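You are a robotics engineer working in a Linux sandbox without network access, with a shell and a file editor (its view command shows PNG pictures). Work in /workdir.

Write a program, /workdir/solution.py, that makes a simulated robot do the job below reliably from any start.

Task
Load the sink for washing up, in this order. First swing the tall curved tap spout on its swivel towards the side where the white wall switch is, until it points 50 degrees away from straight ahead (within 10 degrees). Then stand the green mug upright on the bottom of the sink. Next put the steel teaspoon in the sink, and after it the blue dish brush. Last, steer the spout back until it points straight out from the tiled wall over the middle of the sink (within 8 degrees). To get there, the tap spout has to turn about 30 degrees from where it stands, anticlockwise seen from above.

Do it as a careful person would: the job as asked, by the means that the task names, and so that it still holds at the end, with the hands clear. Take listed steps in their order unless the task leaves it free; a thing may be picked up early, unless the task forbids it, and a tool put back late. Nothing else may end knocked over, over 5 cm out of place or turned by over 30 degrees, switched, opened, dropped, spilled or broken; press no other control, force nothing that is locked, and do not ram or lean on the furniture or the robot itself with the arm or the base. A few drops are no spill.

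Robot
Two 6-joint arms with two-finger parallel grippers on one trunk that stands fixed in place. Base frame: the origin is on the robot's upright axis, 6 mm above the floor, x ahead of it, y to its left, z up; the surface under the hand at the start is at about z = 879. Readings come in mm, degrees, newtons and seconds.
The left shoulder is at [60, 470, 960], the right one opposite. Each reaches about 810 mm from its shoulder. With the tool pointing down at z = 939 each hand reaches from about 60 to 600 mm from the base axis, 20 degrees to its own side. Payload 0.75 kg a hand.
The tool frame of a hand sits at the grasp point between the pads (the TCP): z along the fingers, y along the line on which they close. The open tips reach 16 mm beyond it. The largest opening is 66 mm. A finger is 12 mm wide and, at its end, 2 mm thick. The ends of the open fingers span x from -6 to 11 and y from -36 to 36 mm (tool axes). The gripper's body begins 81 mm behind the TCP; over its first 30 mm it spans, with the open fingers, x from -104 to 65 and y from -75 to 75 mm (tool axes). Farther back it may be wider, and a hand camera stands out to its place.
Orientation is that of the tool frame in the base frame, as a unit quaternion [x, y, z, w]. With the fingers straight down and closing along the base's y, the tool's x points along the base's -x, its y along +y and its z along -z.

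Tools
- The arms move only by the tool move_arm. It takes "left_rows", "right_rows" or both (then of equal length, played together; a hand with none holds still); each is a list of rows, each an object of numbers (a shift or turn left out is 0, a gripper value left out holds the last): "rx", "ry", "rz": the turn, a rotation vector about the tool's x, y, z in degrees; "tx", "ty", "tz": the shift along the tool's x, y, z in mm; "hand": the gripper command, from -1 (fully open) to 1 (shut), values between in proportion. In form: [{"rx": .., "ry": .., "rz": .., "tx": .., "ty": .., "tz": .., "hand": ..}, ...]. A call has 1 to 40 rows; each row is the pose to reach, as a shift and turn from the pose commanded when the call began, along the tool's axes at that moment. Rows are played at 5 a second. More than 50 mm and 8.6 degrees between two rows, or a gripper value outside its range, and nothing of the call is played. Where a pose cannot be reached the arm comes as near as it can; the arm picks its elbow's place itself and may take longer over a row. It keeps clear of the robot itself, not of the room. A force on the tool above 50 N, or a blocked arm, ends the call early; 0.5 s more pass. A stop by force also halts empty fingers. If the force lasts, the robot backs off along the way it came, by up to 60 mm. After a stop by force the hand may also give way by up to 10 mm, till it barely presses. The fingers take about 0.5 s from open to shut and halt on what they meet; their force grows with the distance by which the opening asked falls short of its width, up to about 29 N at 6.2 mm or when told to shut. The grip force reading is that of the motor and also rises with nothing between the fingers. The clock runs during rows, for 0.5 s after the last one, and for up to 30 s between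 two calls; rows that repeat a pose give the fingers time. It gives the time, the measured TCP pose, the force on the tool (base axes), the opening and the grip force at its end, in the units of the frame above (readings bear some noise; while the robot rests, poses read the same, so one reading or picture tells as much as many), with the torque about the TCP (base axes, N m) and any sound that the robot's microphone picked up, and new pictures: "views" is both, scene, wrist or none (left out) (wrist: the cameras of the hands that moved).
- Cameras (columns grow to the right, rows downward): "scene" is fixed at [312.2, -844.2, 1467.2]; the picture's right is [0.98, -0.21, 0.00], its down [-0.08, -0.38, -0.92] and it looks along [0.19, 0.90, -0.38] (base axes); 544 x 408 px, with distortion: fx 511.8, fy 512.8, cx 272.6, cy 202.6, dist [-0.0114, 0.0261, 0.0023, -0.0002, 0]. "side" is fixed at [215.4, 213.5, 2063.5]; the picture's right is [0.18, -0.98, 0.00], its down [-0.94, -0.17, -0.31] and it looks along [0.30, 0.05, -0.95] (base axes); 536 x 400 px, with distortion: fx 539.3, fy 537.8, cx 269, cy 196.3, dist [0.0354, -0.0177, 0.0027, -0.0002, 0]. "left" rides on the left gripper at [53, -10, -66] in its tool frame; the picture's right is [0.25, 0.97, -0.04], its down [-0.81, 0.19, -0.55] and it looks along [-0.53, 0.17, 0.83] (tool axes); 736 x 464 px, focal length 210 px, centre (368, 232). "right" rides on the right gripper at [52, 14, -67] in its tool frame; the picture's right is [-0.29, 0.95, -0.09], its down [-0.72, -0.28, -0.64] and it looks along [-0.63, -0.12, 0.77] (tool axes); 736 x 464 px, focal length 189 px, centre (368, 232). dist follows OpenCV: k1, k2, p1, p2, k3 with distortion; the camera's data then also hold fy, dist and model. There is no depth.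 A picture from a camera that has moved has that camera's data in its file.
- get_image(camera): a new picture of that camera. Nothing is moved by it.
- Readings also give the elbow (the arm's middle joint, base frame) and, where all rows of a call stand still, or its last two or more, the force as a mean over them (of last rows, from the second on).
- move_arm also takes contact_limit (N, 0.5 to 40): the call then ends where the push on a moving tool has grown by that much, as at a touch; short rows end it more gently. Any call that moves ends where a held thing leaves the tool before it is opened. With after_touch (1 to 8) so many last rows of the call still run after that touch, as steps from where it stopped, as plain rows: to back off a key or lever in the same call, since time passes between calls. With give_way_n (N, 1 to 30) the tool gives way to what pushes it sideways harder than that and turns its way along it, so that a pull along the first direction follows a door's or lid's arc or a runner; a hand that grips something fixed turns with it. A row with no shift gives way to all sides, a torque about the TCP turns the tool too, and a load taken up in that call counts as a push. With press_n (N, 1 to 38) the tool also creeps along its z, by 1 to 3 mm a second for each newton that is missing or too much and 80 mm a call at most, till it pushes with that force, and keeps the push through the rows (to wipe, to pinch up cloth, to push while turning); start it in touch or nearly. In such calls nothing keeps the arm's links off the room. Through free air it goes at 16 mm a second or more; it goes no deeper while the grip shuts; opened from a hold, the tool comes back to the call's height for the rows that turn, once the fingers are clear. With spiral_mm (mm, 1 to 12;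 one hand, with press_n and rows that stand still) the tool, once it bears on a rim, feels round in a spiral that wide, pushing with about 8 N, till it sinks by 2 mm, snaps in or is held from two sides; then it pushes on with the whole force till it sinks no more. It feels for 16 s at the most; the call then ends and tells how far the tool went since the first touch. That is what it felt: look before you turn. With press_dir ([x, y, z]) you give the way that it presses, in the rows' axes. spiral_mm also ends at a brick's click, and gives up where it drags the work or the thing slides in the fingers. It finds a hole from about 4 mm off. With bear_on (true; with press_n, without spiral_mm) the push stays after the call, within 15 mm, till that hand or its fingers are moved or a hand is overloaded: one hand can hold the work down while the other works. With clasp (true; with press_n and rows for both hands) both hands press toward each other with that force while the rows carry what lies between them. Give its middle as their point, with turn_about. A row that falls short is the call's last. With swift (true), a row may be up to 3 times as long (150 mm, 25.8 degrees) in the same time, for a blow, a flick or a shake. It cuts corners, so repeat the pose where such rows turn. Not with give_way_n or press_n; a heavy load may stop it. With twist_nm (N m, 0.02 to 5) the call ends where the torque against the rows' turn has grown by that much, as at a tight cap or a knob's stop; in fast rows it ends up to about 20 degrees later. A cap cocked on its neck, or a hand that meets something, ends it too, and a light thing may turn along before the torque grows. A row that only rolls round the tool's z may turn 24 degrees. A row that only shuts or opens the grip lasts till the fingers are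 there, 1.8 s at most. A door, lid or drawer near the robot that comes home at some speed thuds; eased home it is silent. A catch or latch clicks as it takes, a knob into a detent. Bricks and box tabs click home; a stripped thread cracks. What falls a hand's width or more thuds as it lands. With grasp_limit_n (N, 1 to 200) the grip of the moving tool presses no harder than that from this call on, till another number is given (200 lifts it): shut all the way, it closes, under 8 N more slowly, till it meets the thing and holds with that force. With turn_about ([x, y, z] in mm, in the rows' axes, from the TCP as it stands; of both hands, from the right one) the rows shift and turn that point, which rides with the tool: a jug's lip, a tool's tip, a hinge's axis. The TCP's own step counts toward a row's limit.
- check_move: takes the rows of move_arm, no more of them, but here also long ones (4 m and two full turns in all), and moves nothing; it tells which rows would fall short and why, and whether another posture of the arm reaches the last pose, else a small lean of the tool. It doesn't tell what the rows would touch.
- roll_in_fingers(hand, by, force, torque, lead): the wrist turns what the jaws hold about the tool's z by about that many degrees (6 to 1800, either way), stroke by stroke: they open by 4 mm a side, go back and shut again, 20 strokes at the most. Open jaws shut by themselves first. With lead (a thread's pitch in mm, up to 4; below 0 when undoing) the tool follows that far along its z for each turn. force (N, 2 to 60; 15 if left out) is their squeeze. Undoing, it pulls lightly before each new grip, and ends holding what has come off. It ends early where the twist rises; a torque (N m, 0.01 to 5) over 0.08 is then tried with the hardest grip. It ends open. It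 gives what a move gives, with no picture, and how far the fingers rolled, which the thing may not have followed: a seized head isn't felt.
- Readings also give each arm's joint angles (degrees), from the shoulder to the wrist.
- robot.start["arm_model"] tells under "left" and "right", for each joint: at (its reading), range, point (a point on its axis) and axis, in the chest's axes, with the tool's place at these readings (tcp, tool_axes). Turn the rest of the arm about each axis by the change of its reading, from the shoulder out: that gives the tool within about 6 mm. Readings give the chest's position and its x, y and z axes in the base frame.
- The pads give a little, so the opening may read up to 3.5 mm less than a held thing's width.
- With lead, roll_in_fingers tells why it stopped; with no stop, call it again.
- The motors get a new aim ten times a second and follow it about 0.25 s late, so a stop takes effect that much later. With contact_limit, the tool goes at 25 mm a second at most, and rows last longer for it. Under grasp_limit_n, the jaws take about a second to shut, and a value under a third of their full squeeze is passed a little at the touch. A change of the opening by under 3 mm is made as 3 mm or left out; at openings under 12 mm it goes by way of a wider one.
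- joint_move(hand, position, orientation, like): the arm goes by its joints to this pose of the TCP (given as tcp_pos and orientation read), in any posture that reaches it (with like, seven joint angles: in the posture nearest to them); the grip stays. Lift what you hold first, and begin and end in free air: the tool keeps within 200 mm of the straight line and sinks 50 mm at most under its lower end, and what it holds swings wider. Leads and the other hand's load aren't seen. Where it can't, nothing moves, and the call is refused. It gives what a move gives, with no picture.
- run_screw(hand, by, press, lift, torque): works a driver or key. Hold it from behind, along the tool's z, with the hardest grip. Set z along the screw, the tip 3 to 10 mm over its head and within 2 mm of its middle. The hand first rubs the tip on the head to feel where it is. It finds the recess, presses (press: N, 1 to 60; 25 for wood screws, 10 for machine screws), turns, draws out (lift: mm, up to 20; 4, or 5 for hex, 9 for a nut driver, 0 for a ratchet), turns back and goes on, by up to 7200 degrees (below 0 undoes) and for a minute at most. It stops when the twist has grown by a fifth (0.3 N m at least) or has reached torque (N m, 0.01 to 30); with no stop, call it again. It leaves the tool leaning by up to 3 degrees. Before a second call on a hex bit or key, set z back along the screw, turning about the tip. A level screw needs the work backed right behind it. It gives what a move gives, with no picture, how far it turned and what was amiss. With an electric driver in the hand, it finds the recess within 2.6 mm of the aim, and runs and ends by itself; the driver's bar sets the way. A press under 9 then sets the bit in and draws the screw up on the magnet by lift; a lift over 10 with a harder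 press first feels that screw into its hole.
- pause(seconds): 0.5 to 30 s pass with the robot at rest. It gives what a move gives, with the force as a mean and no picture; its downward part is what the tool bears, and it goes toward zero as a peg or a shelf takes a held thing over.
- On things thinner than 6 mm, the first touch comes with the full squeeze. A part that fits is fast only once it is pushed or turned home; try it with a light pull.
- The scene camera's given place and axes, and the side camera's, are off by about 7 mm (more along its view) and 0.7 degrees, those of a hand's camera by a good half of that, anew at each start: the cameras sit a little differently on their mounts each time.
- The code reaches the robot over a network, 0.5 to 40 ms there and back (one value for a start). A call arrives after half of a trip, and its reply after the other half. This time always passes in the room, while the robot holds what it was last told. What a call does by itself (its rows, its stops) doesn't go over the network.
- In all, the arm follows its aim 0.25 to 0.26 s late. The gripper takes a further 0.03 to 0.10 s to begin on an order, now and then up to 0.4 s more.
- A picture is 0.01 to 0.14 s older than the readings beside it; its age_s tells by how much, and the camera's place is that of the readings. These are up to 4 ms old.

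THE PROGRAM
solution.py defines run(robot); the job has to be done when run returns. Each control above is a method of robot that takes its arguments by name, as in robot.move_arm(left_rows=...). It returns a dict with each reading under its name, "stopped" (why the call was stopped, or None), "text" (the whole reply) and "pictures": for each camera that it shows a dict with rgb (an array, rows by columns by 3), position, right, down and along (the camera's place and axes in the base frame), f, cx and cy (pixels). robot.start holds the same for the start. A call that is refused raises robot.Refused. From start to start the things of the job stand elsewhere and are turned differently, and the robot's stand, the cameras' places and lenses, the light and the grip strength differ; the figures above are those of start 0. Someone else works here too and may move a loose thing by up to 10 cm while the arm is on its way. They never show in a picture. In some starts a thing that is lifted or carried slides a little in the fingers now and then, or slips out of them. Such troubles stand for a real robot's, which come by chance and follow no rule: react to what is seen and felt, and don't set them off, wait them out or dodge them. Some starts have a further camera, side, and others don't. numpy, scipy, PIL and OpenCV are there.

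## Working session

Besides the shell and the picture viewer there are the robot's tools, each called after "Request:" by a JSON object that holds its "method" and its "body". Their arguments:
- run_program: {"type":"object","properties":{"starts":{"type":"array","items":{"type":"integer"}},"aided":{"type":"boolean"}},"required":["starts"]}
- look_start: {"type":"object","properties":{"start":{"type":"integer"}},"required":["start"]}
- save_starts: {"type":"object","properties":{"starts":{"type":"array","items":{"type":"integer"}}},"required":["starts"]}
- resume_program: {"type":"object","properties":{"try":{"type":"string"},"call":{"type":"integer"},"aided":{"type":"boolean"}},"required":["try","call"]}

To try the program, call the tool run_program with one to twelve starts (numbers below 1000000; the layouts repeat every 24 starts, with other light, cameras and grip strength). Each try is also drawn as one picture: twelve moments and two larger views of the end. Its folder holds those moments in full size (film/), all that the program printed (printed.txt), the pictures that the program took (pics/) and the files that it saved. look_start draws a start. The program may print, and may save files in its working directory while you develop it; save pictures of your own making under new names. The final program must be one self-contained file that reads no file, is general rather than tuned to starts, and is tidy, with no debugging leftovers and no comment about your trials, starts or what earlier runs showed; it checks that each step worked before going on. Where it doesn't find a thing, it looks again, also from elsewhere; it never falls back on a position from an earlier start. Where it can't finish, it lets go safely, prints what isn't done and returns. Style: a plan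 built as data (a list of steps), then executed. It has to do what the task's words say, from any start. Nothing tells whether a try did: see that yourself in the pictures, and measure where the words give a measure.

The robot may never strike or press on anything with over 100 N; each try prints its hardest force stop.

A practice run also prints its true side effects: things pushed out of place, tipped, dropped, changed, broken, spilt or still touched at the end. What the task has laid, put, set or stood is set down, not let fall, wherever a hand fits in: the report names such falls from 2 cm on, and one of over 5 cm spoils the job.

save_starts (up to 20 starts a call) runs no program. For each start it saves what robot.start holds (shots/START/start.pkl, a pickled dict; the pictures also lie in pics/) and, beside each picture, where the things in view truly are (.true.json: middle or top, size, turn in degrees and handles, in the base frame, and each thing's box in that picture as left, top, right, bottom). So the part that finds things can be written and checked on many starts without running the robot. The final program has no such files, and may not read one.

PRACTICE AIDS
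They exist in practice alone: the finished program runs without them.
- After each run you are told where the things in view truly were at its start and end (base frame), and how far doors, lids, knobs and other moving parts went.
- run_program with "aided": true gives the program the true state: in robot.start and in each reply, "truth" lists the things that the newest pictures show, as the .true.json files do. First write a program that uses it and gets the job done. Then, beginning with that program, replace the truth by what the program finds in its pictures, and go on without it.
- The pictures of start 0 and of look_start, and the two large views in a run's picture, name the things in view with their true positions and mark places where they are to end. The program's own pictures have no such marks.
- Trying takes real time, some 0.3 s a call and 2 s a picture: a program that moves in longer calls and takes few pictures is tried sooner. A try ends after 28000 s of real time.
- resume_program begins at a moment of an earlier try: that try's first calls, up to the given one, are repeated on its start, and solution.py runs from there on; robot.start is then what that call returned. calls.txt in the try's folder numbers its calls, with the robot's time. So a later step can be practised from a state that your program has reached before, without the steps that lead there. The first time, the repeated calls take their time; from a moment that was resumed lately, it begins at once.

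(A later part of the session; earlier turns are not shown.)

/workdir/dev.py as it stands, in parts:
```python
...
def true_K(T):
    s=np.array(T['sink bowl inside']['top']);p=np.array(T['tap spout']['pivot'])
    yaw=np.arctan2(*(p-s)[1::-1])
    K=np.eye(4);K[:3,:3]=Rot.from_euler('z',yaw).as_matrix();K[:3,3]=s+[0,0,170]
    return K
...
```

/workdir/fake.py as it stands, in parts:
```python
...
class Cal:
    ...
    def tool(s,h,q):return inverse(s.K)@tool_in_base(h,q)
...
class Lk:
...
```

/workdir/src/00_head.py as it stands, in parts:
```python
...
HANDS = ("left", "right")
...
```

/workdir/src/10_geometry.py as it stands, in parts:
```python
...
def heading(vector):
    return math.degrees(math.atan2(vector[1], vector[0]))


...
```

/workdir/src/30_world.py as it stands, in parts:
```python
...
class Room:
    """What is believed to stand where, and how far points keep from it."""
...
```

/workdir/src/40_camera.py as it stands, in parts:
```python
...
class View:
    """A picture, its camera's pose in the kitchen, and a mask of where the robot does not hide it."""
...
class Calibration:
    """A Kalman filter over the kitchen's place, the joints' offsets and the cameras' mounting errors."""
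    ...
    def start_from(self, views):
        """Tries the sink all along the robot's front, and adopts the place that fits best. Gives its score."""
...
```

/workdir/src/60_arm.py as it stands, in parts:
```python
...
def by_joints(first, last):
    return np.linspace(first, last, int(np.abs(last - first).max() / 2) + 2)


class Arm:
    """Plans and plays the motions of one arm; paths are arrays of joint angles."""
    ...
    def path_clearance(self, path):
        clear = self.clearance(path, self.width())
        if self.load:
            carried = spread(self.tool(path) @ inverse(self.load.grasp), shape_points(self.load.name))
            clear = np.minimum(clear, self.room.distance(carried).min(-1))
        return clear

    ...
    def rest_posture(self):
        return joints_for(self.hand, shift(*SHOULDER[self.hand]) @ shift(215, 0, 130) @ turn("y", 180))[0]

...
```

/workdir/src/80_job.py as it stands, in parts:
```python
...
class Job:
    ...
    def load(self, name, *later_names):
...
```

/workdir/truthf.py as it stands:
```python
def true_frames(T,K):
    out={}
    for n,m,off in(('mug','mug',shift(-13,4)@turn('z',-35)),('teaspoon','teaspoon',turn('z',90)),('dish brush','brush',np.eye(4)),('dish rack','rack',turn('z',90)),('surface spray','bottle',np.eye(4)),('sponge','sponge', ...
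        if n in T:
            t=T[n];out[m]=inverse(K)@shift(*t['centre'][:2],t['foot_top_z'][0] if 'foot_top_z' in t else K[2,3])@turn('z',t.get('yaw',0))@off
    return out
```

```bash
cd /workdir && cat src/10_geometry.py src/20_kinematics.py src/40_camera.py src/90_dev.py fake.py edit.py
```

```text
# ---------------------------------------------------------------- geometry

def pose(rotation=np.eye(3), position=(0, 0, 0)):
    frame = np.eye(4)
    frame[:3, :3] = rotation
    frame[:3, 3] = position
    return frame


def shift(x=0.0, y=0.0, z=0.0):
    """A shifted frame; arrays give a stack of them."""
    positions = np.stack(np.broadcast_arrays(x, y, z), -1)
    frames = np.zeros(positions.shape[:-1] + (1, 1)) + np.eye(4)
    frames[..., :3, 3] = positions
    return frames


def turn(axis, degrees):
    """A turned frame; an array gives a stack of them."""
    c, s = np.cos(np.radians(degrees)), np.sin(np.radians(degrees))
    i, j = {"x": (1, 2), "y": (2, 0), "z": (0, 1)}[axis]
    frames = np.zeros(np.shape(degrees) + (1, 1)) + np.eye(4)
    frames[..., i, i] = frames[..., j, j] = c
    frames[..., j, i], frames[..., i, j] = s, -s
    return frames


def inverse(frame):
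    return pose(frame[:3, :3].T, -frame[:3, :3].T @ frame[:3, 3])


def apply(frame, points):
    return np.asarray(points, float) @ frame[:3, :3].T + frame[:3, 3]


def spread(frames, points):
    """The points carried by each frame of a stack."""
    return points @ np.swapaxes(frames[..., :3, :3], -1, -2) + frames[..., None, :3, 3]


def nudged(frame, step):
    """The frame shifted by step[:3] and turned about its own origin by step[3:]."""
    rotation = cv2.Rodrigues(np.radians(np.asarray(step[3:6], float)))[0]
    return pose(rotation @ frame[:3, :3], frame[:3, 3] + step[:3])


def step_between(first, second):
    """The step for which nudged(first, step) is second."""
    spin = Rotation.from_matrix(second[:3, :3] @ first[:3, :3].T).as_rotvec(degrees=True)
    return np.concatenate([second[:3, 3] - first[:3, 3], spin])


def unit(vectors):
    return vectors / np.maximum(norm(vectors, axis=-1, keepdims=True), 1e-9)


def heading(vector):
    return math.degrees(math.atan2(vector[1], vector[0]))


def box_points(xs, ys, zs, pitch=24.0):
    axes = [np.linspace(low, high, int(math.ceil((high - low) / pitch)) + 1) for low, high in (xs, ys, zs)]
    return np.stack(np.meshgrid(*axes), -1).reshape(-1, 3)


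def ring(radius, height, count):
    angles = np.arange(count) * 2 * np.pi / count
    return np.stack([radius * np.cos(angles), radius * np.sin(angles), np.full(count, float(height))], 1)


# ---------------------------------------------------------------- arm kinematics

def elbow_in_base(hand, joints):
    return (shift(*SHOULDER[hand]) @ turn("z", joints[..., 0]) @ turn("y", joints[..., 1])
            @ shift(ELBOW_OFFSET, 0, UPPER_ARM) @ turn("y", joints[..., 2] - 90))


def tool_in_base(hand, joints):
    return (elbow_in_base(hand, joints) @ shift(FOREARM) @ turn("x", joints[..., 3])
            @ turn("y", joints[..., 4]) @ turn("x", joints[..., 5]) @ (shift(HAND_LENGTH) @ turn("y", 90)))


def joints_for(hand, tools):
    """Elbow-up joint angles for tool poses in the base frame, and the reach left in hand (mm)."""
    wrist = tools[..., :3, 3] - HAND_LENGTH * tools[..., :3, 2] - SHOULDER[hand]
    upper, kink = math.hypot(UPPER_ARM, ELBOW_OFFSET), math.atan2(ELBOW_OFFSET, UPPER_ARM)
    span = norm(wrist, axis=-1)
    bend = np.arccos(np.clip((span ** 2 - upper ** 2 - FOREARM ** 2) / (2 * upper * FOREARM), -1, 1))
    slope = np.arctan2(norm(wrist[..., :2], axis=-1), wrist[..., 2])
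    waist = np.degrees(np.arctan2(wrist[..., 1], wrist[..., 0]))
    shoulder = np.degrees(slope - np.arctan2(FOREARM * np.sin(bend), upper + FOREARM * np.cos(bend)) - kink)
    elbow = np.degrees(bend + kink)
    rest = turn("y", 90 - shoulder - elbow) @ turn("z", -waist) @ tools @ turn("y", -90)
    twist = np.degrees(np.arctan2(rest[..., 1, 0], -rest[..., 2, 0]))
    pitch = np.degrees(np.arccos(np.clip(rest[..., 0, 0], -1, 1)))
    roll = np.degrees(np.arctan2(rest[..., 0, 1], rest[..., 0, 2]))
    return np.stack([waist, shoulder, elbow, twist, pitch, roll], -1), upper + FOREARM - span


# The gripper in its tool frame: rail, motor and wrist, the two camera brackets; a finger's sections.
GRIPPER_BOXES = (((-38, 38), (-75, 75), (-104, -81)), ((-30, 30), (-34, 34), (-224, -128)),
                 ((38, 66), (-32, 32), (-92, -60)), ((-112, -42), (-23, 23), (-138, -92)))
FINGER_BLADE = np.array([(x, y, z) for xs, ys, z in (((-5, 7), (0, 2), 16), ((-9, 13), (0, 11), -8),
                                                     ((-14, 19), (0, 22), -32)) for x in xs for y in ys], float)
FINGER_ROOT = np.array([(x, y, z) for x in (-17, 21) for y, z in
                        ((0, -33), (23, -30), (30, -36), (33, -46), (29, -58), (23, -76), (0, -76))], float)


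def both_fingers(part, opening):
    return [(part + (0, opening / 2, 0)) * (1, side, 1) for side in (1, -1)]


# ---------------------------------------------------------------- cameras and their calibration

class Link:
    """The robot, and its newest readings."""

    def __init__(self, robot):
        self.robot, self.reading = robot, robot.start

    def call(self, control, **arguments):
        try:
            self.reading = getattr(self.robot, control)(**arguments)
        except self.robot.Refused as refusal:
            raise Setback(f"{control} was refused: {refusal}") from None
        return self.reading

    def picture(self, camera):
        return self.robot.get_image(camera=camera)["pictures"][camera]

    def joints(self, hand):
        return np.delete(self.reading[hand + "_joint angles"], 2) * JOINT_SIGN[hand]


class View:
    """A picture, its camera's pose in the kitchen, and a mask of where the robot does not hide it."""

    def __init__(self, camera, picture, link):
        self.camera = camera
        self.colour = np.log(np.asarray(picture["rgb"], np.float32) + 12)
        self.focal = np.array([picture["f"], picture.get("fy", picture["f"])])
        self.centre = np.array([picture["cx"], picture["cy"]]) - 0.5
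        self.lens = np.array(picture.get("dist", np.zeros(5)), float)
        axes = Rotation.from_matrix(np.array([picture["right"], picture["down"], picture["along"]]).T)
        self.stated = pose(axes.as_matrix(), picture["position"])
        self.joints = {hand: link.joints(hand) for hand in HANDS}
        self.frame = None
        self.unhidden = np.ones(self.colour.shape[:2], np.uint8)
        if camera in HANDS:
            self.stated = inverse(tool_in_base(camera, self.joints[camera])) @ self.stated
            opening = link.reading[camera + "_gripper_width"]
            for part in both_fingers(FINGER_BLADE, opening) + both_fingers(FINGER_ROOT, opening):
                self.hide(part, self.stated, 11)

    def project(self, points, frame=None):
        """Pixels and depths of points; what is behind the camera lands far outside the picture."""
        local = apply(inverse(self.frame if frame is None else frame), points)
        depth = local[..., 2]
        x, y = local[..., 0] / np.maximum(depth, 1), local[..., 1] / np.maximum(depth, 1)
        if self.lens.any():
            k1, k2, p1, p2, k3 = self.lens
            r2 = np.minimum(x * x + y * y, 1)
            gain = 1 + r2 * (k1 + r2 * (k2 + r2 * k3))
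            x, y = (x * gain + 2 * p1 * x * y + p2 * (r2 + 2 * x * x),
                    y * gain + 2 * p2 * x * y + p1 * (r2 + 2 * y * y))
        pixels = np.clip(np.stack([x, y], -1) * self.focal + self.centre, -4000, 4000)
        return np.where(depth[..., None] > 1, pixels, -4000), depth

    def eye_in(self, frames):
        return (self.frame[:3, 3] - frames[:, None, :3, 3]) @ frames[:, :3, :3]

    def hide(self, corners, frame=None, border=1):
        pixels, depth = self.project(corners, frame)
        if (depth > 1).sum() > 2:
            hull = cv2.convexHull(pixels[depth > 1].astype(np.int32))
            cv2.fillConvexPoly(self.unhidden, hull, 0)
            cv2.polylines(self.unhidden, [hull], True, 0, border)

    def without(self, things):
        """A copy in which the things, given as frames by name, are masked too."""
        view = copy.copy(self)
        view.unhidden = self.unhidden.copy()
        for name, frame in things.items():
            view.hide(apply(frame, shape_points(name)))
        return view

    def sees(self, points, pixels):
        """Which points are in the picture, and hidden neither by the robot nor by the bowl's rim."""
        eye = self.frame[:3, 3]
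        at_rim = points + (eye - points) * (points[..., 2:] / np.minimum(points[..., 2:] - eye[2], -1))
        over_rim = (points[..., 2] > -6) | (eye[2] < 0) | (inside_bowl(at_rim) > 2)
        return over_rim & (sampled(self.unhidden, pixels, cv2.INTER_NEAREST) > 0)


def sampled(image, pixels, mode=cv2.INTER_LINEAR):
    count = pixels.size // 2
    table = np.resize(pixels.astype(np.float32), (count // 1024 + 1, 1024, 2))
    values = cv2.remap(image, table, None, mode).reshape((-1,) + image.shape[2:])
    return values[:count].reshape(pixels.shape[:-1] + image.shape[2:])


ANY_STEP, BRIGHTER, DARK_LINE = 0, 1, 2


def edge_line(start, end, kind=ANY_STEP, bright_side=(0, 0, 0), pitch=10):
    """Rows of point, direction, the side that is brighter, and the kind of edge."""
    start, end = np.array(start, float), np.array(end, float)
    return [[*point, *unit(end - start), *bright_side, kind]
            for point in np.linspace(start, end, int(norm(end - start) / pitch) + 1)]


def edge_ring(centre, radius, count=24):
    return [[*(centre + radius * spoke), -spoke[1], spoke[0], 0, 0, 0, 0, ANY_STEP] for spoke in ring(1, 0, count)]


def fixture_edges():
    rows = edge_line((COUNTER_FRONT, -1100, 0), (COUNTER_FRONT, 900, 0), BRIGHTER, (1, 0, 0))
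    rows += edge_line((WALL, -500, 0), (WALL, 900, 0), BRIGHTER, (0, 0, 1))
    for x, half, z in ((RIM_FRONT, 245, 0), (RIM_BACK, 245, 0), (-BOWL_TOP[0], 180, -3), (BOWL_TOP[0], 180, -3)):
        rows += edge_line((x, -half, z), (x, half, z))
    for side in (1, -1):
        rows += edge_line((-200, side * RIM_SIDE, 0), (265, side * RIM_SIDE, 0))
        rows += edge_line((-135, side * BOWL_TOP[1], -3), (135, side * BOWL_TOP[1], -3))
    for course, bright in enumerate((0, 0, 0, -1, 1), 1):
        z = course * TILE_HEIGHT
        rows += edge_line((WALL, -1100, z), (WALL, 900, z), BRIGHTER if bright else DARK_LINE, (0, 0, bright), 20)
    for course in range(4):
        for column in range(-6, 6):
            y, z = TILE_JOINT + TILE_WIDTH * (column + course % 2 / 2), course * TILE_HEIGHT
            rows += edge_line((WALL, y, z + 18), (WALL, y, z + 60), DARK_LINE, pitch=20)
    return np.array(rows + edge_ring(np.array([DRAIN_X, 0, -BOWL_DEPTH - 4]), DRAIN_RADIUS))


FIXTURE_EDGES = fixture_edges()


def edge_candidates(view, edges, span):
    """Searches across each visible model edge. For every pixel offset, gives the nearest edge and its weight."""
    pixels, depth = view.project(edges[:, :3])
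    seen = np.flatnonzero((depth > 30) & view.sees(edges[:, :3], pixels))
    seen = seen[np.unique(np.c_[pixels[seen] // 7, edges[seen, 3:6].round()], axis=0, return_index=True)[1]]
    edges, pixels = edges[seen], pixels[seen]
    points, kind = edges[:, :3], edges[:, 9:]
    along = unit(view.project(points + edges[:, 3:6])[0] - pixels)
    across = along[:, ::-1] * (1, -1)
    across[((view.project(points + edges[:, 6:9])[0] - pixels) * across).sum(1) < 0] *= -1
    offsets = np.arange(-span, span + 1)
    patch = (pixels[:, None, None] + across[:, None, None] * offsets[:, None, None]
             + along[:, None, None] * np.linspace(-3, 3, 5)[:, None])
    profile = sampled(view.colour, patch).mean(2)
    unhidden = sampled(view.unhidden, patch, cv2.INTER_NEAREST).min(2)
    usable = ndimage.minimum_filter1d(unhidden, 7, axis=1, mode="constant")
    slope, grey = ndimage.correlate1d(profile, [-0.5, -0.7, 0, 0.7, 0.5], axis=1), profile.mean(2)
    groove = np.minimum(np.roll(grey, 2, 1), np.roll(grey, -2, 1)) - grey
    response = usable * np.select([kind == ANY_STEP, kind == BRIGHTER],
                                  [norm(slope, axis=2) / 0.2, slope[..., 0] / 0.15], groove / 0.03)
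    before, after = np.roll(response, 1, 1), np.roll(response, -1, 1)
    peak = ((response > before) & (response >= after) & (response > 0.5)
            & (response > 0.6 * ndimage.maximum_filter1d(response, 7, axis=1)))
    place = offsets + np.where(peak, 0.5 * (before - after) / np.minimum(before + after - 2 * response, -1e-6), 0)
    weight = peak * response ** 2 / (1 + response ** 2) * np.where(kind == DARK_LINE, 0.5, 1)
    nearest = ndimage.distance_transform_edt(~peak, (1e4, 1), return_distances=False, return_indices=True)[1]
    return points, across, np.take_along_axis(place, nearest, 1), np.take_along_axis(weight, nearest, 1)


def match_fixtures(view, spread_of_pose):
    """Moves view.frame until the fixtures' edges fall on the picture's. Gives a score and the information gained."""
    expected, prior = view.frame, np.linalg.inv(spread_of_pose)
    for span, blurs, tries, scatter in ((70, (14, 10, 7, 5, 4, 3, 3), 160, 1.2), (22, (4, 3, 2, 2, 1.5), 30, 0.2),
                                        (9, (1.5, 1.2, 1.2), 1, 0)):
        points, across, places, weights = edge_candidates(view, FIXTURE_EDGES, span)
        if len(points) < 20:
            view.frame = expected
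            return 0.0, np.zeros((6, 6))
        pixels, rows = view.project(points)[0], np.arange(len(points))
        slopes = np.stack([((view.project(points, nudged(view.frame, step / 10))[0] - pixels) * across).sum(1) * 10
                           for step in np.eye(6)], 1)
        squares = (slopes[:, :, None] * slopes[:, None]).reshape(-1, 36)
        so_far = step_between(expected, view.frame)
        steps = DICE.multivariate_normal(np.zeros(6), spread_of_pose, tries) * scatter
        steps[0] = 0
        for blur in blurs:
            moved = steps @ slopes.T
            column = np.clip(np.rint(moved).astype(int) + span, 0, 2 * span)
            goal = places[rows, column]
            weight = weights[rows, column] * np.exp(-0.5 * ((goal - moved) / blur) ** 2)
            information = (weight @ squares).reshape(-1, 6, 6) / (2.5 * blur) ** 2
            pull = (weight * goal) @ slopes / (2.5 * blur) ** 2 - prior @ so_far
            steps = np.linalg.solve(information + prior, pull[..., None])[..., 0]
        scores = (weight - 0.15).sum(1) - np.einsum("pi,ij,pj->p", steps + so_far, prior, steps + so_far)
        best = scores.argmax()
        view.frame = nudged(view.frame, steps[best])
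    return scores[best], information[best]


class Calibration:
    """A Kalman filter over the kitchen's place, the joints' offsets and the cameras' mounting errors."""

    SLOTS = {"left": slice(4, 16), "right": slice(16, 28), "scene": slice(28, 34), "side": slice(34, 40)}
    KITCHEN_SPREAD = [70, 45, 12, 6]
    ARM_SPREAD = [0.8, 0.8, 1.2, 2.5, 2, 2] + [3.5] * 3 + [0.35] * 3
    FIXED_SPREAD = [6] * 3 + [0.45] * 3
    PLAY = np.diag([1.5, 1.5, 1.5, 0.3, 0.3, 0.3]) ** 2

    def __init__(self, sideways=0.0):
        self.state = np.r_[USUAL_GAP - COUNTER_FRONT, sideways, USUAL_HEIGHT, np.zeros(37)]
        self.spread = np.diag(self.KITCHEN_SPREAD + self.ARM_SPREAD * 2 + self.FIXED_SPREAD * 2) ** 2.0

    def kitchen(self):
        return shift(*self.state[:3]) @ turn("z", self.state[3])

    def offsets(self, hand):
        return self.state[self.SLOTS[hand]][:6]

    def tool(self, hand, joints):
        return inverse(self.kitchen()) @ tool_in_base(hand, joints + self.offsets(hand))

    def elbow(self, hand, joints):
        return inverse(self.kitchen()) @ elbow_in_base(hand, joints + self.offsets(hand))

    def camera(self, view):
        mounted = nudged(view.stated, self.state[self.SLOTS[view.camera]][-6:])
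        if view.camera in HANDS:
            return self.tool(view.camera, view.joints[view.camera]) @ mounted
        return inverse(self.kitchen()) @ mounted

    def absorb(self, view):
        """Places the view in the kitchen and learns from it. Gives how well the fixtures matched."""
        state, expected = self.state, self.camera(view)
        slopes = np.zeros((6, len(state)))
        for i in np.r_[0:4, self.SLOTS[view.camera]]:
            self.state = state + 0.01 * (np.arange(len(state)) == i)
            slopes[:, i] = step_between(expected, self.camera(view)) * 100
        self.state, view.frame = state, expected
        pose_spread = slopes @ self.spread @ slopes.T + self.PLAY
        score, information = match_fixtures(view, pose_spread)
        if score < 8:
            view.frame = expected
            return 0.0
        prior = np.linalg.inv(pose_spread)
        gain = self.spread @ slopes.T @ prior
        self.state = state + gain @ step_between(expected, view.frame)
        self.spread = self.spread - gain @ (pose_spread - np.linalg.inv(information + prior)) @ gain.T
        self.spread = (self.spread + self.spread.T) / 2
        return score

    def start_from(self, views):
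        """Tries the sink all along the robot's front, and adopts the place that fits best. Gives its score."""
        seeds = []
        for view in views:
            if view.camera not in HANDS:
                trials = [Calibration(sideways) for sideways in range(-490, 561, 70)]
                scores = [trial.absorb(view) for trial in trials]
                seeds += [(trials[i], scores[i], view) for i in np.argsort(scores)[-4:]]
        totals = [score + sum(trial.absorb(view) for view in views if view is not first)
                  for trial, score, first in seeds]
        best = seeds[int(np.argmax(totals))][0]
        self.state, self.spread = best.state, best.spread
        return max(totals)




exec(open('/workdir/truthf.py').read())
np.set_printoptions(precision=1,suppress=True,linewidth=200)
import time as _time, pickle as _pickle
LOG=open('dbg.txt','w'); D={'T':{}, 'calls':[]}
def _truth():
    rec=D['rec'];T=D['T']
    if not rec.truth: return {}
    T.update({t['name']:t for t in rec.truth if not(t['name']=='mug' and t['centre'][2]>1350)})
    if 'tap spout' not in T or 'sink bowl inside' not in T: return {}
    s=np.array(T['sink bowl inside']['top']);p=np.array(T['tap spout']['pivot'])
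    F=true_frames(T,shift(*(s+[0,0,170]))@turn('z',heading(p-s)));F['spout']=spout_frame(T['tap spout']['now']);return F
def say(*a):
    rec=D['rec'];t=[r['t'] for n,k,r in rec.log if 't' in r][-1]
    print(f"{len(rec.log)-1} t{t:.0f}",*a,file=LOG,flush=True)
def _fmt(F): return f"({F[0,3]:.0f},{F[1,3]:.0f},{F[2,3]:.0f}|{heading(F[:3,0]):.0f})"
_recognise=recognise
def recognise(room,name,views,spots,radius,*a):
    t0=_time.time();before=dict(room.frames);frame,ev=_recognise(room,name,views,spots,radius,*a);F=_truth()
    D['calls'].append(dict(name=name,views=[(v.index,v.frame) for v in views],spots=list(spots),radius=radius,frames=before,F=F,T=dict(D['T']),out=(frame,ev)))
    say('see',name,[f"{v.camera[0]}{v.index}:{norm(v.frame[:3,3]-frame[:3,3]):.0f}" for v in views],_fmt(frame),f'ev {ev:.1f}','err',step_between(F[name],frame)[[0,1,2,5]] if name in F else '?',f'{_time.time()-t0:.1f}s')
    return frame,ev
_recognise_spout=recognise_spout
def recognise_spout(view):
    a,e=_recognise_spout(view);F=_truth();say('see spout',f'{a:.1f} ev {e:.2f} true',D['T'].get('tap spout',{}).get('now'));return a,e
_snap=Lookout.snap
def snap(self,camera):
    v=_snap(self,camera);v.index=len(D['rec'].log)-1;return v
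Lookout.snap=snap
_choose=choose_transfer
def choose_transfer(arms,room,name,later):
    t0=_time.time();t=_choose(arms,room,name,later)
    if t is None:return say('noplan',name)
    tool=t.target@t.grasp
    say('plan',name,t.arm.hand,_fmt(t.target),f'lean {math.degrees(math.acos(-tool[2,2])):.0f} cost {t.cost:.1f} {_time.time()-t0:.1f}s');return t
def _wrap(cls,m):
    f=getattr(cls,m)
    def g(self,*a,**k):
        r=f(self,*a,**k);say(m,self.hand,*[x for x in a if np.isscalar(x)],'tcp',self.tool()[:3,3],'err',step_between(self.tool(self.aim),self.tool())[:3],'w',self.width());return r
    setattr(cls,m,g)
for _m in('open_to','touch_down','rise'):_wrap(Arm,_m)
_run = run
class _Rec:
    def __init__(s, robot):
        s.r, s.start, s.Refused, s.log = robot, robot.start, robot.Refused, [('start', {}, robot.start)]
        s.truth = robot.start.get('truth')
    def __getattr__(s, n):
        def f(**k):
            r = getattr(s.r, n)(**k); s.log.append((n, k, r)); s.truth = r.get('truth') or s.truth; _truth()
            for line in r['text'].split('\n'):
                if n!='get_image' and not line.startswith(('t:','left','right','chest')): print('   >>', len(s.log)-1, line[:160]); say('>>',line[:200])
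            return r
        return f
def run(robot):
    rec = D['rec'] = _Rec(robot); _truth()
    try: _run(rec)
    finally: _pickle.dump(rec.log, open('log.pkl', 'wb')); _pickle.dump(D['calls'], open('calls.pkl', 'wb'))
from dev import *
import time,sys
for f in sorted(glob.glob('src/[0-7]*.py')):exec(open(f).read())
exec(open('truthf.py').read())
class Cal:
    def __init__(s,K):s.K=K
    def kitchen(s):return s.K
    def offsets(s,h):return np.zeros(6)
    def tool(s,h,q):return inverse(s.K)@tool_in_base(h,q)
    def elbow(s,h,q):return inverse(s.K)@elbow_in_base(h,q)
class Lk:
    def __init__(s,r):s.reading=r
    def joints(s,h):return np.delete(s.reading[h+'_joint angles'],2)*JOINT_SIGN[h]
def data(pat='*'):
    for f in sorted(glob.glob(f'data/{pat}.pkl')):
        for o in pickle.load(open(f,'rb')): yield o
def mkview(o):
    v=View(o['cam'],o['pic'],Lk(o['reading']));v.frame=o['frame'];v.quality=o['quality'];return v
def held(o,n):
    return [h for h in HANDS if o['reading'][h+'_grasp_force']>8 and o['reading'][h+'_gripper_width']>0.5 and norm(np.subtract(o['reading'][h+'_tcp_pos'],o['T'][{'brush':'dish brush'}.get(n,n)]['centre']))<90]
def crop(o,v,F,hx,hy,z,res):
    x,y=np.meshgrid(np.arange(-hx,hx,res),np.arange(hy,-hy,-res));P=apply(F,np.stack([x,y,x*0+z],-1));px=v.project(P)[0]
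    return sampled(np.ascontiguousarray(o['pic']['rgb'][...,::-1]),px),v.sees(P,px)
def lookat(o,v,F,c,half,n=240,up=None):
    eye=v.frame[:3,3];C=apply(F,c);z=unit(C-eye);x=unit(np.cross(z,[0,0,1.]));y=np.cross(z,x)
    if up is not None:y=unit(np.cross(z,F[:3,0]));x=np.cross(y,z)
    a,b=np.meshgrid(np.linspace(-half[0],half[0],n),np.linspace(-half[1],half[1],int(n*half[1]/half[0])))
    P=C+a[...,None]*x+b[...,None]*y;px=v.project(P)[0]
    def to(Q):
        d=Q-eye;Q=eye+d*(norm(C-eye)/(d@z))[...,None]-C
        return np.stack([(Q@x+half[0])/half[0]*n/2,(Q@y+half[1])/half[0]*n/2],-1)
    return sampled(np.ascontiguousarray(o['pic']['rgb'][...,::-1]),px).copy(),sampled(v.unhidden,px,0)>0,to
def sub(p,*pairs):
    s=open(p).read()
    for a,b in pairs:
        assert s.count(a)==1,(p,s.count(a),a)
        s=s.replace(a,b)
    open(p,'w').write(s)
```

```bash
cd /workdir && cat src/50_sight.py; ls runs/018_start90; cat runs/018_start90/dbg.txt | head -30
```

```text
# ---------------------------------------------------------------- recognising things

SLANTS, SEARCH_PITCH = 12, 9.0


def curve(stations, pitch):
    """Rows of point, direction and radius along a line through stations (x, y, z, radius)."""
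    stations = np.array(stations, float)
    run = np.r_[0, np.cumsum(norm(np.diff(stations[:, :3], axis=0), axis=1))]
    marks = np.linspace(0, run[-1], max(round(run[-1] / pitch), 1) + 1)
    knots = np.stack([np.interp(marks, run, column) for column in stations.T], 1)
    middles = (knots[1:] + knots[:-1]) / 2
    return np.c_[middles[:, :3], unit(np.diff(knots[:, :3], axis=0)), middles[:, 3]]


def tube(stations, pitch):
    """Both flanks of a round tube."""
    flank = curve(stations, pitch)
    return np.vstack([flank, flank * (1, 1, 1, 1, 1, 1, -1)])


def oval(x, z, half_length, half_width, pitch, gap=0.0):
    angles = np.radians(np.linspace(gap - 180, 180 - gap, 60))
    return curve([(x + half_length * np.cos(a), half_width * np.sin(a), z, 0) for a in angles], pitch)


def oblong(half_length, half_width, z, pitch):
    corners = ((1, 1), (-1, 1), (-1, -1), (1, -1), (1, 1))
    return curve([(x * half_length, y * half_width, z, 0) for x, y in corners], pitch)


# How a thing looks: its outline in weighted parts (below zero where edges must not run on); the headings to
# try; a mix of red, green and blue in which it stands out, and the points that show it; an upright cylinder
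# of its own that hides parts.
Look = namedtuple("Look", "parts headings tint tinted body", defaults=(None,) * 4)
GREEN, BLUE, YELLOW, TEAL, WHITE = (-6, 12, -6), (-4, 0, 4), (-1, 4, -3), (-3, 2, 1), (0.6, 0.6, 0.6)
MUG_HANDLE = [(x, 0, z, 4.8) for x, z in ((46, 22), (61, 22), (71, 28), (74, 40),
                                          (74, 60), (69, 71), (58, 77), (46, 78))]
BRUSH_HANDLE = [(x, 0, z, radius) for x, z, radius in ((-118, 7, 10), (-85, 7, 12), (-55, 10, 12.3), (-25, 14.5, 11),
                                                       (5, 22, 9), (35, 29, 7.5), (72, 33, 9.5))]
BOTTLE_SIDE = np.array([(26, 0, 10, 28), (28, 0, 60, 27), (30, 0, 97, 24), (6, 0, 150, 19)])
SPOUT_SPINE = curve([(-SPOUT_REACH / 2 * (1 + math.sin(a)), 0, SPOUT_BEND + SPOUT_REACH / 2 * math.cos(a), 0)
                     for a in np.radians(range(20, 91, 10))] + [(-SPOUT_REACH, 0, SPOUT_MOUTH, 0)], 7)
# Plainest first: each thing is masked in the search for those after it.
LOOKS = {
    "mug": Look(((4, oval(0, 90, 37.3, 37.3, 10)), (3, oval(0, 89.5, 41.3, 41.3, 12)), (2, tube(MUG_HANDLE, 9))),
                range(0, 360, 30), GREEN, np.vstack([ring(39.5, 91, 18), curve(MUG_HANDLE, 14)[:, :3]]), (41.0, 92.0)),
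    "brush": Look(((2.5, tube(BRUSH_HANDLE[:4], 12)), (2.5, tube(BRUSH_HANDLE[3:], 12)),
                   (2, oval(98, 31, 20, 20, 7, 35)), (0.7, oval(-116, 8, -9, 9.5, 5, 110))),
                  range(0, 360, 8), BLUE, np.vstack([curve(BRUSH_HANDLE, 14)[:, :3], ring(14, 34, 6) + (98, 0, 0)])),
    "rack": Look(((6, oblong(157, 207, 122, 30)),), range(-5, 180, 5), WHITE, oblong(157, 207, 122, 30)[:, :3]),
    "bottle": Look(((2.5, tube([(0, 0, 198, 15.5), (0, 0, 215, 15.5)], 5)),
                    (3, oval(0, -5, 52, 27, 10)), (2, oval(0, 93, 55, 27, 10)),
                    (3, tube(BOTTLE_SIDE, 12)), (3, tube(BOTTLE_SIDE * (-1, 1, 1, 1), 12))),
                   range(0, 180, 15), TEAL, ring(8, 207, 6), (24.0, 160.0)),
    "sponge": Look(((6, oblong(44, 30, 31, 10)),),
                   range(0, 180, 15), YELLOW, box_points((-38, 38), (-24, 24), (31, 31))),
    "teaspoon": Look((*((1.4, arc) for arc in np.array_split(oval(46.5, 3.5, 21, 14, 4.3, 12), 3)),
                      *((2, curve([(-63, 6 * side, 2.5, 0), (25, 2.6 * side, 2.5, 0)], 8)) for side in (1, -1)),
                      (0.6, oval(-62, 2.5, -5.5, 6, 3.5, 110)),
                      *((-1.5, tube([(78 * end, 0, 2.5, 5), (118 * end, 0, 2.5, 5)], 8)) for end in (1, -1))),
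                     range(0, 360, 9)),
}


def edge_layers(colour, unhidden):
    """The picture's thin edges, by strength up to 255, in one layer for each slant."""
    smooth = cv2.GaussianBlur(colour, (0, 0), 0.6)
    dx, dy = cv2.Scharr(smooth, -1, 1, 0, scale=1 / 32), cv2.Scharr(smooth, -1, 0, 1, scale=1 / 32)
    steepness = np.sqrt((dx * dx + dy * dy).sum(2))
    even, odd = (cv2.GaussianBlur(part.sum(2), (0, 0), 1.0) for part in (dx * dx - dy * dy, 2 * dx * dy))
    slant = np.arctan2(odd, even) / 2
    pixels = np.stack(np.meshgrid(*map(np.arange, slant.shape[::-1])), -1)
    across = np.stack([np.cos(slant), np.sin(slant)], -1)
    crest = steepness >= np.maximum(sampled(steepness, pixels + across), sampled(steepness, pixels - across))
    faint = 0.015 + 1.2 * float(np.median(steepness[unhidden > 0]))
    strength = 255 * steepness ** 3 / (steepness ** 3 + faint ** 3) * crest * unhidden
    return np.stack([np.uint8(strength * np.exp(5 * (np.cos(2 * (slant - k * np.pi / SLANTS)) - 1)))
                     for k in range(SLANTS)], -1)


def widened(layers, slack):
    """The layers, each spread out by some pixels."""
    wide = layers
    for radius in sorted({math.ceil(slack * part) for part in (0.5, 1.0, 1.5)}):
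        disc = np.hypot(*np.mgrid[-radius:radius + 1, -radius:radius + 1]) < radius + 0.3
        fading = math.exp(-0.35 * (radius / slack) ** 2)
        wide = np.maximum(wide, cv2.convertScaleAbs(cv2.dilate(layers, np.uint8(disc)), alpha=fading))
    return wide


class Witness:
    """Tells how strongly one view speaks for or against a thing standing in each of many frames."""

    def __init__(self, view, look):
        self.view, self.look, self.maps = view, look, {}
        self.layers = edge_layers(view.colour, view.unhidden)
        if look.tint:
            tint = cv2.GaussianBlur(view.colour @ np.float32(look.tint), (0, 0), 0.7)
            small = cv2.resize(tint, None, fx=1 / 12, fy=1 / 12, interpolation=cv2.INTER_AREA)
            around = cv2.resize(ndimage.median_filter(small, 13), tint.shape[::-1])
            self.tint = np.uint8(255 * np.tanh(np.maximum(tint - around, 0))) * view.unhidden

    def maps_for(self, slack):
        if slack not in self.maps:
            self.maps = {slack: (widened(self.layers, slack), self.look.tint and widened(self.tint, slack / 2))}
        return self.maps[slack]

    def visible(self, frames, eyes, points):
        """Picture rows and columns of points given in the frames, and whether they can be seen."""
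        placed = spread(frames, points)
        pixels = self.view.project(placed)[0]
        seen = self.view.sees(placed, pixels)
        if self.look.body:
            radius, height = self.look.body
            ray = eyes - points
            nearest = -(points * ray)[..., :2].sum(-1) / ((ray[..., :2] ** 2).sum(-1) + 1)
            nearest = np.minimum(nearest, (height - 4 - points[..., 2]) / np.maximum(ray[..., 2], 1))
            seen &= (nearest <= 0) | (norm((points + ray * nearest[..., None])[..., :2], axis=-1) > radius - 2)
        column, row = np.moveaxis(np.rint(pixels.astype(np.float32)).astype(int) * seen[..., None], -1, 0)
        return row, column, seen

    def evidence(self, frames, slack, stride=1):
        edges, tint = self.maps_for(slack)
        eyes, total = self.view.eye_in(frames), 0.0
        for weight, rows in self.look.parts:
            rows = rows[stride // 2::stride]
            normals = unit(np.cross(rows[:, 3:6], rows[:, :3] - eyes))
            row, column, seen = self.visible(frames, eyes, rows[:, :3] + normals * rows[:, 6:])
            across = normals @ (np.swapaxes(frames[:, :3, :3], 1, 2) @ self.view.frame[:3, :2])
            slant = np.rint(np.arctan2(across[..., 1], across[..., 0]) * SLANTS / np.pi).astype(int) % SLANTS
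            found = verdict(edges[row, column, slant] - 0.4 * edges[row, column, slant - SLANTS // 2], seen)
            total += weight * (found if weight > 0 else np.maximum(found + 0.3 * seen.mean(1), 0))
        if self.look.tint:
            row, column, seen = self.visible(frames, eyes, self.look.tinted[::stride])
            total += 3 * verdict(tint[row, column], seen)
        return total * np.minimum(2.2 * self.view.focal[0] / norm(eyes[:, 0], axis=1), 1)


def verdict(responses, seen):
    """Above zero where the points in view respond more than they would by chance."""
    mean = (responses / 255 * seen).sum(1) / np.maximum(seen.sum(1), 1)
    return seen.mean(1) * np.log((np.maximum(mean, 0) + 0.25) / 0.6)


def landmarks(frames):
    """Place and heading of frames, scaled so that their differences compare in mm."""
    return np.concatenate([frames[..., :3, 3], 50 * frames[..., :2, 0]], -1)


def favour(frames, expected):
    """The benefit of the doubt, given to frames near the expected one."""
    return 0.0 if expected is None else 0.7 * np.exp(-(norm(landmarks(frames) - landmarks(expected), axis=1) / 20) ** 2)


def distinct(frames, scores, count):
    """The best frames that differ clearly from all better ones."""
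    order = np.argsort(-scores)[:4000]
    marks, chosen = landmarks(frames[order]), []
    while len(order) and len(chosen) < count:
        chosen.append(order[0])
        far = norm(marks - marks[0], axis=1) > 10
        order, marks = order[far], marks[far]
    return frames[chosen]


def best_fits(witnesses, frames, expected):
    """Narrows frames down to the few that are supported best."""
    around, pitch = np.array(list(itertools.product((-1, 0, 1), repeat=3)), float), SEARCH_PITCH
    for slack, stride, count in ((4.0, 3, 400), (2.0, 2, 80), (1.4, 1, 30), (1.0, 1, 20), (1.0, 1, 20)):
        scores = np.concatenate([sum(witness.evidence(batch, slack, stride) for witness in witnesses)
                                 for batch in np.array_split(frames, len(frames) // 4000 + 1)])
        best = distinct(frames, scores + favour(frames, expected), count)
        pitch *= 0.5
        frames = (best[:, None] @ shift(*(around[:, :2] * pitch).T) @ turn("z", around[:, 2] * pitch)).reshape(-1, 4, 4)
    return best


def surface_under(points):
    points = np.array(points, float)
    points[..., 2] = 0
    points[..., 2] = np.where(inside_bowl(points) > 0, -BOWL_DEPTH, 0)
    return points


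def resting_frames(centre, radius, headings):
    """Frames on the counter and on the sink's floor around a place."""
    places = box_points((-radius, radius), (-radius, radius), (0, 0), SEARCH_PITCH)
    places = places[norm(places, axis=1) <= radius] + centre
    places = surface_under(places[(places[:, 0] > COUNTER_FRONT) & (places[:, 0] < WALL)])
    return (shift(*places.T)[:, None] @ turn("z", headings)).reshape(-1, 4, 4)


def recognise(room, name, views, spots, radius):
    """The frame in which the views show the thing best, each searched around its spot; and the evidence for it."""
    look, expected = LOOKS[name], room.frames.get(name)
    plainer = itertools.takewhile(lambda other: other != name, ["tap", "spout", *LOOKS])
    masked = {other: room.frames[other] for other in plainer if other in room.frames}
    witnesses = [Witness(view.without(masked), look) for view in views]
    hints = [best_fits([witness], resting_frames(spot, radius, look.headings), expected)
             for witness, spot in zip(witnesses, spots)]
    frames = best_fits(witnesses, np.vstack(hints), expected)
    nearby = (shift(*box_points((-4, 4), (-4, 4), (0, 0), 2).T)[:, None] @ frames).reshape(-1, 4, 4)
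    scores = sum(witness.evidence(nearby, 1.0).reshape(-1, len(frames)).max(0) for witness in witnesses)
    best = np.argmax(scores + favour(frames, expected))
    return frames[best], scores[best]


def recognise_spout(view):
    """The angle at which the spout's busy reflections stand out best against their surroundings; and how well."""
    grey, angles = view.colour.mean(2), np.arange(-90, 90, 0.25)
    steepness = np.hypot(cv2.Scharr(grey, -1, 1, 0, scale=1 / 32), cv2.Scharr(grey, -1, 0, 1, scale=1 / 32))
    busy, frames = cv2.GaussianBlur(np.tanh(steepness / 0.12), (0, 0), 1.0), spout_frame(angles)
    across = unit(np.cross(SPOUT_SPINE[:, 3:6], SPOUT_SPINE[:, :3] - view.eye_in(frames)))
    points = np.array([spread(frames, SPOUT_SPINE[:, :3] + offset * across) for offset in (-7, 0, 7, -20, -15, 15, 20)])
    pixels = view.project(points)[0]
    values = sampled(busy, pixels)
    scores = ((values[:3].mean(0) - values[3:].mean(0)) * view.sees(points, pixels).all(0)).mean(1)
    return angles[scores.argmax()], scores.max()


calls.pkl
calls.txt
dbg.txt
film
film.png
log.pkl
pics
printed.txt
solution.py
```

```bash
cd /workdir && cat > t.py <<'E'
from fake import *
log=pickle.load(open('runs/018_start90/log.pkl','rb'))
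r=log[0][2];T={t['name']:t for t in r['truth']}
K=true_K(T);print(K[:3,3],heading(K[:3,0]))
cal=Calibration()
print(cal.start_from([View(c,p,Lk(r)) for c,p in r['pictures'].items()]),cal.state[:16])
for C in (Cal(K),cal):
  for h in HANDS:
    room=Room();a=Arm(h,Lk(r),C,room)
    print(h,a.aim,a.tool()[:3,3],a.path_clearance(a.aim[None]),a.tool(a.rest_posture())[:3,3],a.path_clearance(a.rest_posture()[None]))
    p=by_joints(a.aim,a.rest_posture())
    print(a.path_clearance(p))
    for n in list(room.frames):
        f=room.frames.pop(n);print(' without',n,a.path_clearance(p));room.frames[n]=f
E
python3 t.py; ls runs/018_start90/pics | head
```

```text
[534. 272. 876.] 2.935673446421173
703.6743385264302 [529.9 273.4 873.4   3.   -0.7   0.3   0.4   3.2  -0.4   2.4   0.4  -1.5   0.7  -0.1  -0.1   0.1]
left [-35.7  -9.1  68.5  -0.  121.  -35.6] [-253.8   54.6  342.5] [85.6] [-248.5  211.   213.9] [45.2]
[85.6 79.6 74.3 70.1 67.  65.3 65.2 66.6 60.4 52.6 45.  37.6 30.7 24.6 19.9 17.9 19.  21.3 25.7 31.4 38.  45.2]
 without tap [85.6 79.6 74.3 70.1 67.  65.3 65.2 66.6 60.4 52.6 45.  37.6 30.7 24.6 19.9 17.9 19.  21.3 25.7 31.4 38.  45.2]
 without cupboards [130.  124.2 118.8 113.6 108.8 104.3 100.3  96.8  93.9  91.6  89.9  89.   88.8  89.3  90.2  91.4  92.9  94.7  96.9  91.   84.   76.9]
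 without unexplored [85.6 79.6 74.3 70.1 67.  65.3 65.2 66.6 60.4 52.6 45.  37.6 30.7 24.6 19.9 17.9 19.  21.3 25.7 31.4 38.  45.2]
right [  0.1 -19.3  91.   -0.1 108.9   0.2] [-271.9 -728.9  281.1] [37.8] [-296.7 -727.8  213.9] [72.5]
[37.8 40.  42.3 44.8 47.4 50.  53.  56.8 61.4 66.7 72.5]
 without tap [37.8 40.  42.3 44.8 47.4 50.  53.  56.8 61.4 66.7 72.5]
 without cupboards [128.1 130.  131.3 124.7 118.1 111.5 104.7  97.9  90.9  84.   76.9]
 without unexplored [37.8 40.  42.3 44.8 47.4 50.  53.  56.8 61.4 66.7 72.5]
left [-35.7  -9.1  68.5  -0.  121.  -35.6] [-244.    56.4  342. ] [85.9] [-242.8  217.8  213.6] [39.4]
[85.9 79.6 74.  69.3 65.8 63.6 63.  63.9 64.5 56.6 49.  42.2 34.5 27.1 21.4 15.7 12.6 14.  18.7 24.9 31.9 39.4]
 without tap [85.9 79.6 74.  69.3 65.8 63.6 63.  63.9 64.5 56.6 49.  42.2 34.5 27.1 21.4 15.7 12.6 14.  18.7 24.9 31.9 39.4]
 without cupboards [125.1 119.2 113.5 108.1 103.   98.3  94.   90.2  87.   84.5  82.6  81.5  81.3  81.8  82.7  84.   85.7  87.6  90.   88.7  81.7  74.6]
 without unexplored [85.9 79.6 74.  69.3 65.8 63.6 63.  63.9 64.5 56.6 49.  42.2 34.5 27.1 21.4 15.7 12.6 14.  18.7 24.9 31.9 39.4]
right [  0.1 -19.3  91.   -0.1 108.9   0.2] [-268.7 -726.9  281.9] [34.] [-293.8 -725.6  214.5] [70.]
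[34.  36.2 38.6 41.4 44.9 47.7 50.6 54.4 58.9 64.2 70. ]
 without tap [34.  36.2 38.6 41.4 44.9 47.7 50.6 54.4 58.9 64.2 70. ]
 without cupboards [125.5 127.4 129.6 125.  118.3 111.6 104.9  98.   91.1  84.1  77. ]
 without unexplored [34.  36.2 38.6 41.4 44.9 47.7 50.6 54.4 58.9 64.2 70. ]
000_left.json
000_left.png
000_right.json
000_right.png
000_scene.json
000_scene.png
000_side.json
000_side.png
001_scene.json
001_scene.png
```

```bash
cd /workdir && sed -n '/^81 /,/^130 /p' runs/018_start87/dbg.txt; grep -h -B3 "left the tool" runs/01[3-8]*/dbg.txt | cut -c1-150
```

```text
81 t177 see teaspoon ['l79:225', 'l81:332'] (125,380,0|57) ev 7.5 err [-2.  -2.2  0.  -1.2] 1.4s
81 t177 plan teaspoon left (-267,177,0|83) lean 25 cost 4.7 2.2s
83 t185 see teaspoon ['l83:160'] (126,382,0|59) ev 4.6 err [-0.9 -0.3  0.  -0. ] 0.5s
84 t187 open_to left 44.0 tcp [ 95.8 358.2  78.7] err [ 0.2 -0.2  3.2] w 43.9
86 t189 see teaspoon ['l86:116'] (126,381,0|59) ev 3.9 err [-1.2 -0.8  0.  -0. ] 0.8s
88 t193 touch_down left 45 tcp [119.7 374.2  14.1] err [0. 0. 0.] w 44.4
91 t199 rise left 28 tcp [120.3 376.8  41.2] err [-0.2  1.1 -0.3] w 7.2
95 t210 touch_down left 60 tcp [-269.7  168.1   10.7] err [0. 0. 0.] w 7.0
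96 t211 open_to left 24.0 tcp [-265.7  168.3   10.8] err [4.  0.2 0.1] w 22.8
99 t215 open_to left 66.0 tcp [-270.4  167.7   71.8] err [-0.7 -0.4  1.1] w 65.5
101 t218 see teaspoon ['l101:256'] (-267,171,0|84) ev 4.7 err [-1.3 -2.4  0.   0.3] 0.6s
105 t230 see teaspoon ['l101:256', 'r105:319'] (-267,171,0|84) ev 7.3 err [-1.3 -2.4  0.   0.3] 1.4s
105 t230 plan teaspoon right (-51,16,-170|50) lean 4 cost 0.8 4.9s
107 t236 see teaspoon ['r107:174'] (-266,172,0|83) ev 3.0 err [-0.  -1.8  0.  -0.3] 0.5s
108 t238 open_to right 44.0 tcp [-264.8  156.7   83.4] err [ 1.2 -0.1  2.1] w 43.7
110 t240 see teaspoon ['r110:129'] (-266,173,0|83) ev 3.4 err [-0.6 -1.2  0.  -0.3] 0.6s
112 t244 touch_down right 45 tcp [-266.4  162.7   15. ] err [0. 0. 0.] w 43.7
115 t249 rise right 28 tcp [-259.6  163.6   43.7] err [-1.   2.6  1.2] w 7.9
116 t252 >> heard: thud
116 t252 >> stopped in row 7 (right hand): the held thing left the tool; the commanded pose is now the measured one
117 t253 open_to right 66.0 tcp [-166.8  107.6   58.4] err [ 0.  -0.5 -2.1] w 65.8
121 t264 see teaspoon ['l121:402'] (-122,138,-170|-88) ev 1.8 err [ -5.2  -0.4   2.  178.7] 0.7s
123 t272 see teaspoon ['l121:403', 'l123:433'] (-117,139,-170|-87) ev 4.4 err [ -0.9   1.2   2.  179.3] 1.4s
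123 t272 noplan teaspoon
127 t313 see brush ['r127:256'] (-112,-364,0|-63) ev 5.6 err [ 1.9 -1.4  3.   0.6] 0.5s
129 t319 see brush ['r127:256', 'r129:355'] (-115,-361,0|-63) ev 11.2 err [-0.6  1.6  3.   0.6] 0.9s
129 t319 plan brush right (24,-93,-170|27) lean 4 cost 0.5 0.8s
131 t323 see brush ['r131:182'] (-115,-366,0|-63) ev 4.9 err [-0.3 -3.5  3.   0. ] 0.3s
132 t325 open_to right 50.0 tcp [-114.7 -346.2   85.8] err [ 0.9  0.2 -0.4] w 49.7
134 t326 see brush ['r134:151'] (-114,-368,0|-62) ev 4.3 err [-0.2 -5.7  3.   1.7] 0.3s
136 t328 see brush ['r136:123'] (-116,-367,0|-62) ev 3.1 err [-1.3 -4.8  3.   1.8] 0.3s
137 t330 open_to right 0 tcp [-121.  -354.3   20.5] err [-0.3 -0.3 -0.7] w 19.2
139 t332 rise right 28 tcp [-120.8 -355.3   49.7] err [-0.1 -1.3  0.5] w 19.2
143 t344 touch_down right 60 tcp [  12.6  -99.7 -151.3] err [0. 0. 0.] w 19.4
144 t345 open_to right 38.0 tcp [  11.5 -100.3 -155.2] err [-1.2 -0.6 -3.9] w 38.4
147 t350 open_to right 66.0 tcp [  13.8 -101.5  -89.7] err [ 1.2 -1.8  1.5] w 66.0
148 t350 see brush ['r148:172'] (25,-93,-170|27) ev 4.9 err [ 2.  -2.1  2.   0.4] 0.3s
150 t356 see spout 48.8 ev 0.55 true 48.7
152 t360 open_to right 0 tcp [ 115.6 -138.4  235.3] err [ 1.3 -0.8  1.3] w 19.4
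154 t366 open_to right 66.0 tcp [ 52.1  -0.2 234.3] err [ 0.2 -0.2  0.3] w 66.0
157 t370 see spout 0.0 ev 0.47 true 0.4
140 t324 open_to right 40.0 tcp [-269.6    9.3   81.9] err [-1.   2.   0.7] w 39.7
142 t326 see teaspoon ['r142:116'] (-266,5,0|98) ev 2.7 err [ 0.4  1.3  0.  -0.7] 0.4s
144 t329 touch_down right 45 tcp [-266.     3.5   14.9] err [0. 0. 0.] w 40.0
146 t335 >> stopped in row 5 (right hand): the held thing left the tool; the commanded pose is now the measured one
--
155 t355 open_to right 40.0 tcp [-267.2    8.2   79.6] err [ 1.4  0.3 -1.1] w 39.7
157 t357 see teaspoon ['r157:121'] (-267,5,0|101) ev 3.5 err [-0.3  2.1  0.  -0.9] 0.3s
160 t362 touch_down right 45 tcp [-263.8    2.8   14.2] err [0. 0. 0.] w 40.0
162 t367 >> stopped in row 6 (right hand): the held thing left the tool; the commanded pose is now the measured one
--
125 t294 see teaspoon ['r125:125'] (-274,200,0|80) ev 2.6 err [-0.6  2.5  0.   0.3] 0.3s
127 t297 touch_down right 45 tcp [-277.2  192.1   17.1] err [0. 0. 0.] w 40.0
130 t303 rise right 28 tcp [-278.3  195.3   47.4] err [1.2 1.5 2.7] w 7.4
131 t305 >> stopped in row 6 (right hand): the held thing left the tool; the commanded pose is now the measured one
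--
68 t179 see teaspoon ['l68:119'] (18,356,0|-23) ev 3.8 err [ 0.   0.2  0.  -0.1] 0.3s
71 t184 touch_down left 45 tcp [ 13.3 358.3  11.7] err [0. 0. 0.] w 40.6
74 t189 rise left 28 tcp [ 13.4 359.1  36.7] err [-1.   1.1 -2.3] w 7.8
75 t192 >> stopped in row 7 (left hand): the held thing left the tool; the commanded pose is now the measured one
--
142 t325 see teaspoon ['r142:119'] (-261,141,0|79) ev 2.7 err [ 0.6 -1.   0.   0.3] 0.3s
144 t329 touch_down right 45 tcp [-262.8  137.1   18.7] err [0. 0. 0.] w 39.7
147 t335 rise right 28 tcp [-267.9  140.4   45.3] err [-0.6  0.3 -0.2] w 7.3
148 t338 >> stopped in row 12 (right hand): the held thing left the tool; the commanded pose is now the measured one
--
76 t192 open_to left 40.0 tcp [-17.7 336.2  81.6] err [-0.5  0.3  1.9] w 40.1
78 t194 see teaspoon ['l78:113'] (12,337,0|0) ev 3.8 err [3.8 1.7 0.  0. ] 0.3s
80 t198 touch_down left 45 tcp [  1.8 337.6  15.3] err [0. 0. 0.] w 40.1
82 t203 >> stopped in row 6 (left hand): the held thing left the tool; the commanded pose is now the measured one
--
73 t163 see mug ['r73:148'] (-270,148,0|94) ev 2.6 err [ 0.7 -2.8  0.  18.7] 0.5s
74 t165 open_to right 0 tcp [-234.4  129.9   78.3] err [ 0.5 -1.1 -1.9] w 5.1
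76 t168 rise right 28 tcp [-234.4  129.4  104.5] err [ 0.6 -1.7 -3.8] w 5.1
77 t170 >> stopped in row 6 (right hand): the held thing left the tool; the commanded pose is now the measured one
--
119 t278 see teaspoon ['l119:110'] (-120,456,0|-16) ev 3.9 err [-0.6  0.7  0.   0.1] 0.5s
122 t284 touch_down left 45 tcp [-125.6  456.6   13.8] err [0. 0. 0.] w 43.9
125 t289 rise left 28 tcp [-124.2  455.8   49.1] err [ 1.4 -1.1  7. ] w 7.9
126 t292 >> stopped in row 7 (left hand): the held thing left the tool; the commanded pose is now the measured one
--
112 t244 touch_down right 45 tcp [-266.4  162.7   15. ] err [0. 0. 0.] w 43.7
115 t249 rise right 28 tcp [-259.6  163.6   43.7] err [-1.   2.6  1.2] w 7.9
116 t252 >> heard: thud
116 t252 >> stopped in row 7 (right hand): the held thing left the tool; the commanded pose is now the measured one
--
77 t179 see teaspoon ['l77:119'] (11,337,0|-1) ev 3.1 err [ 2.9  1.7  0.  -0.6] 0.4s
80 t184 touch_down left 45 tcp [  5.4 333.7  17.6] err [0. 0. 0.] w 44.3
83 t189 rise left 28 tcp [  7.3 337.2  45.1] err [ 0.4  0.5 -0.4] w 7.2
84 t192 >> stopped in row 6 (left hand): the held thing left the tool; the commanded pose is now the measured one
```

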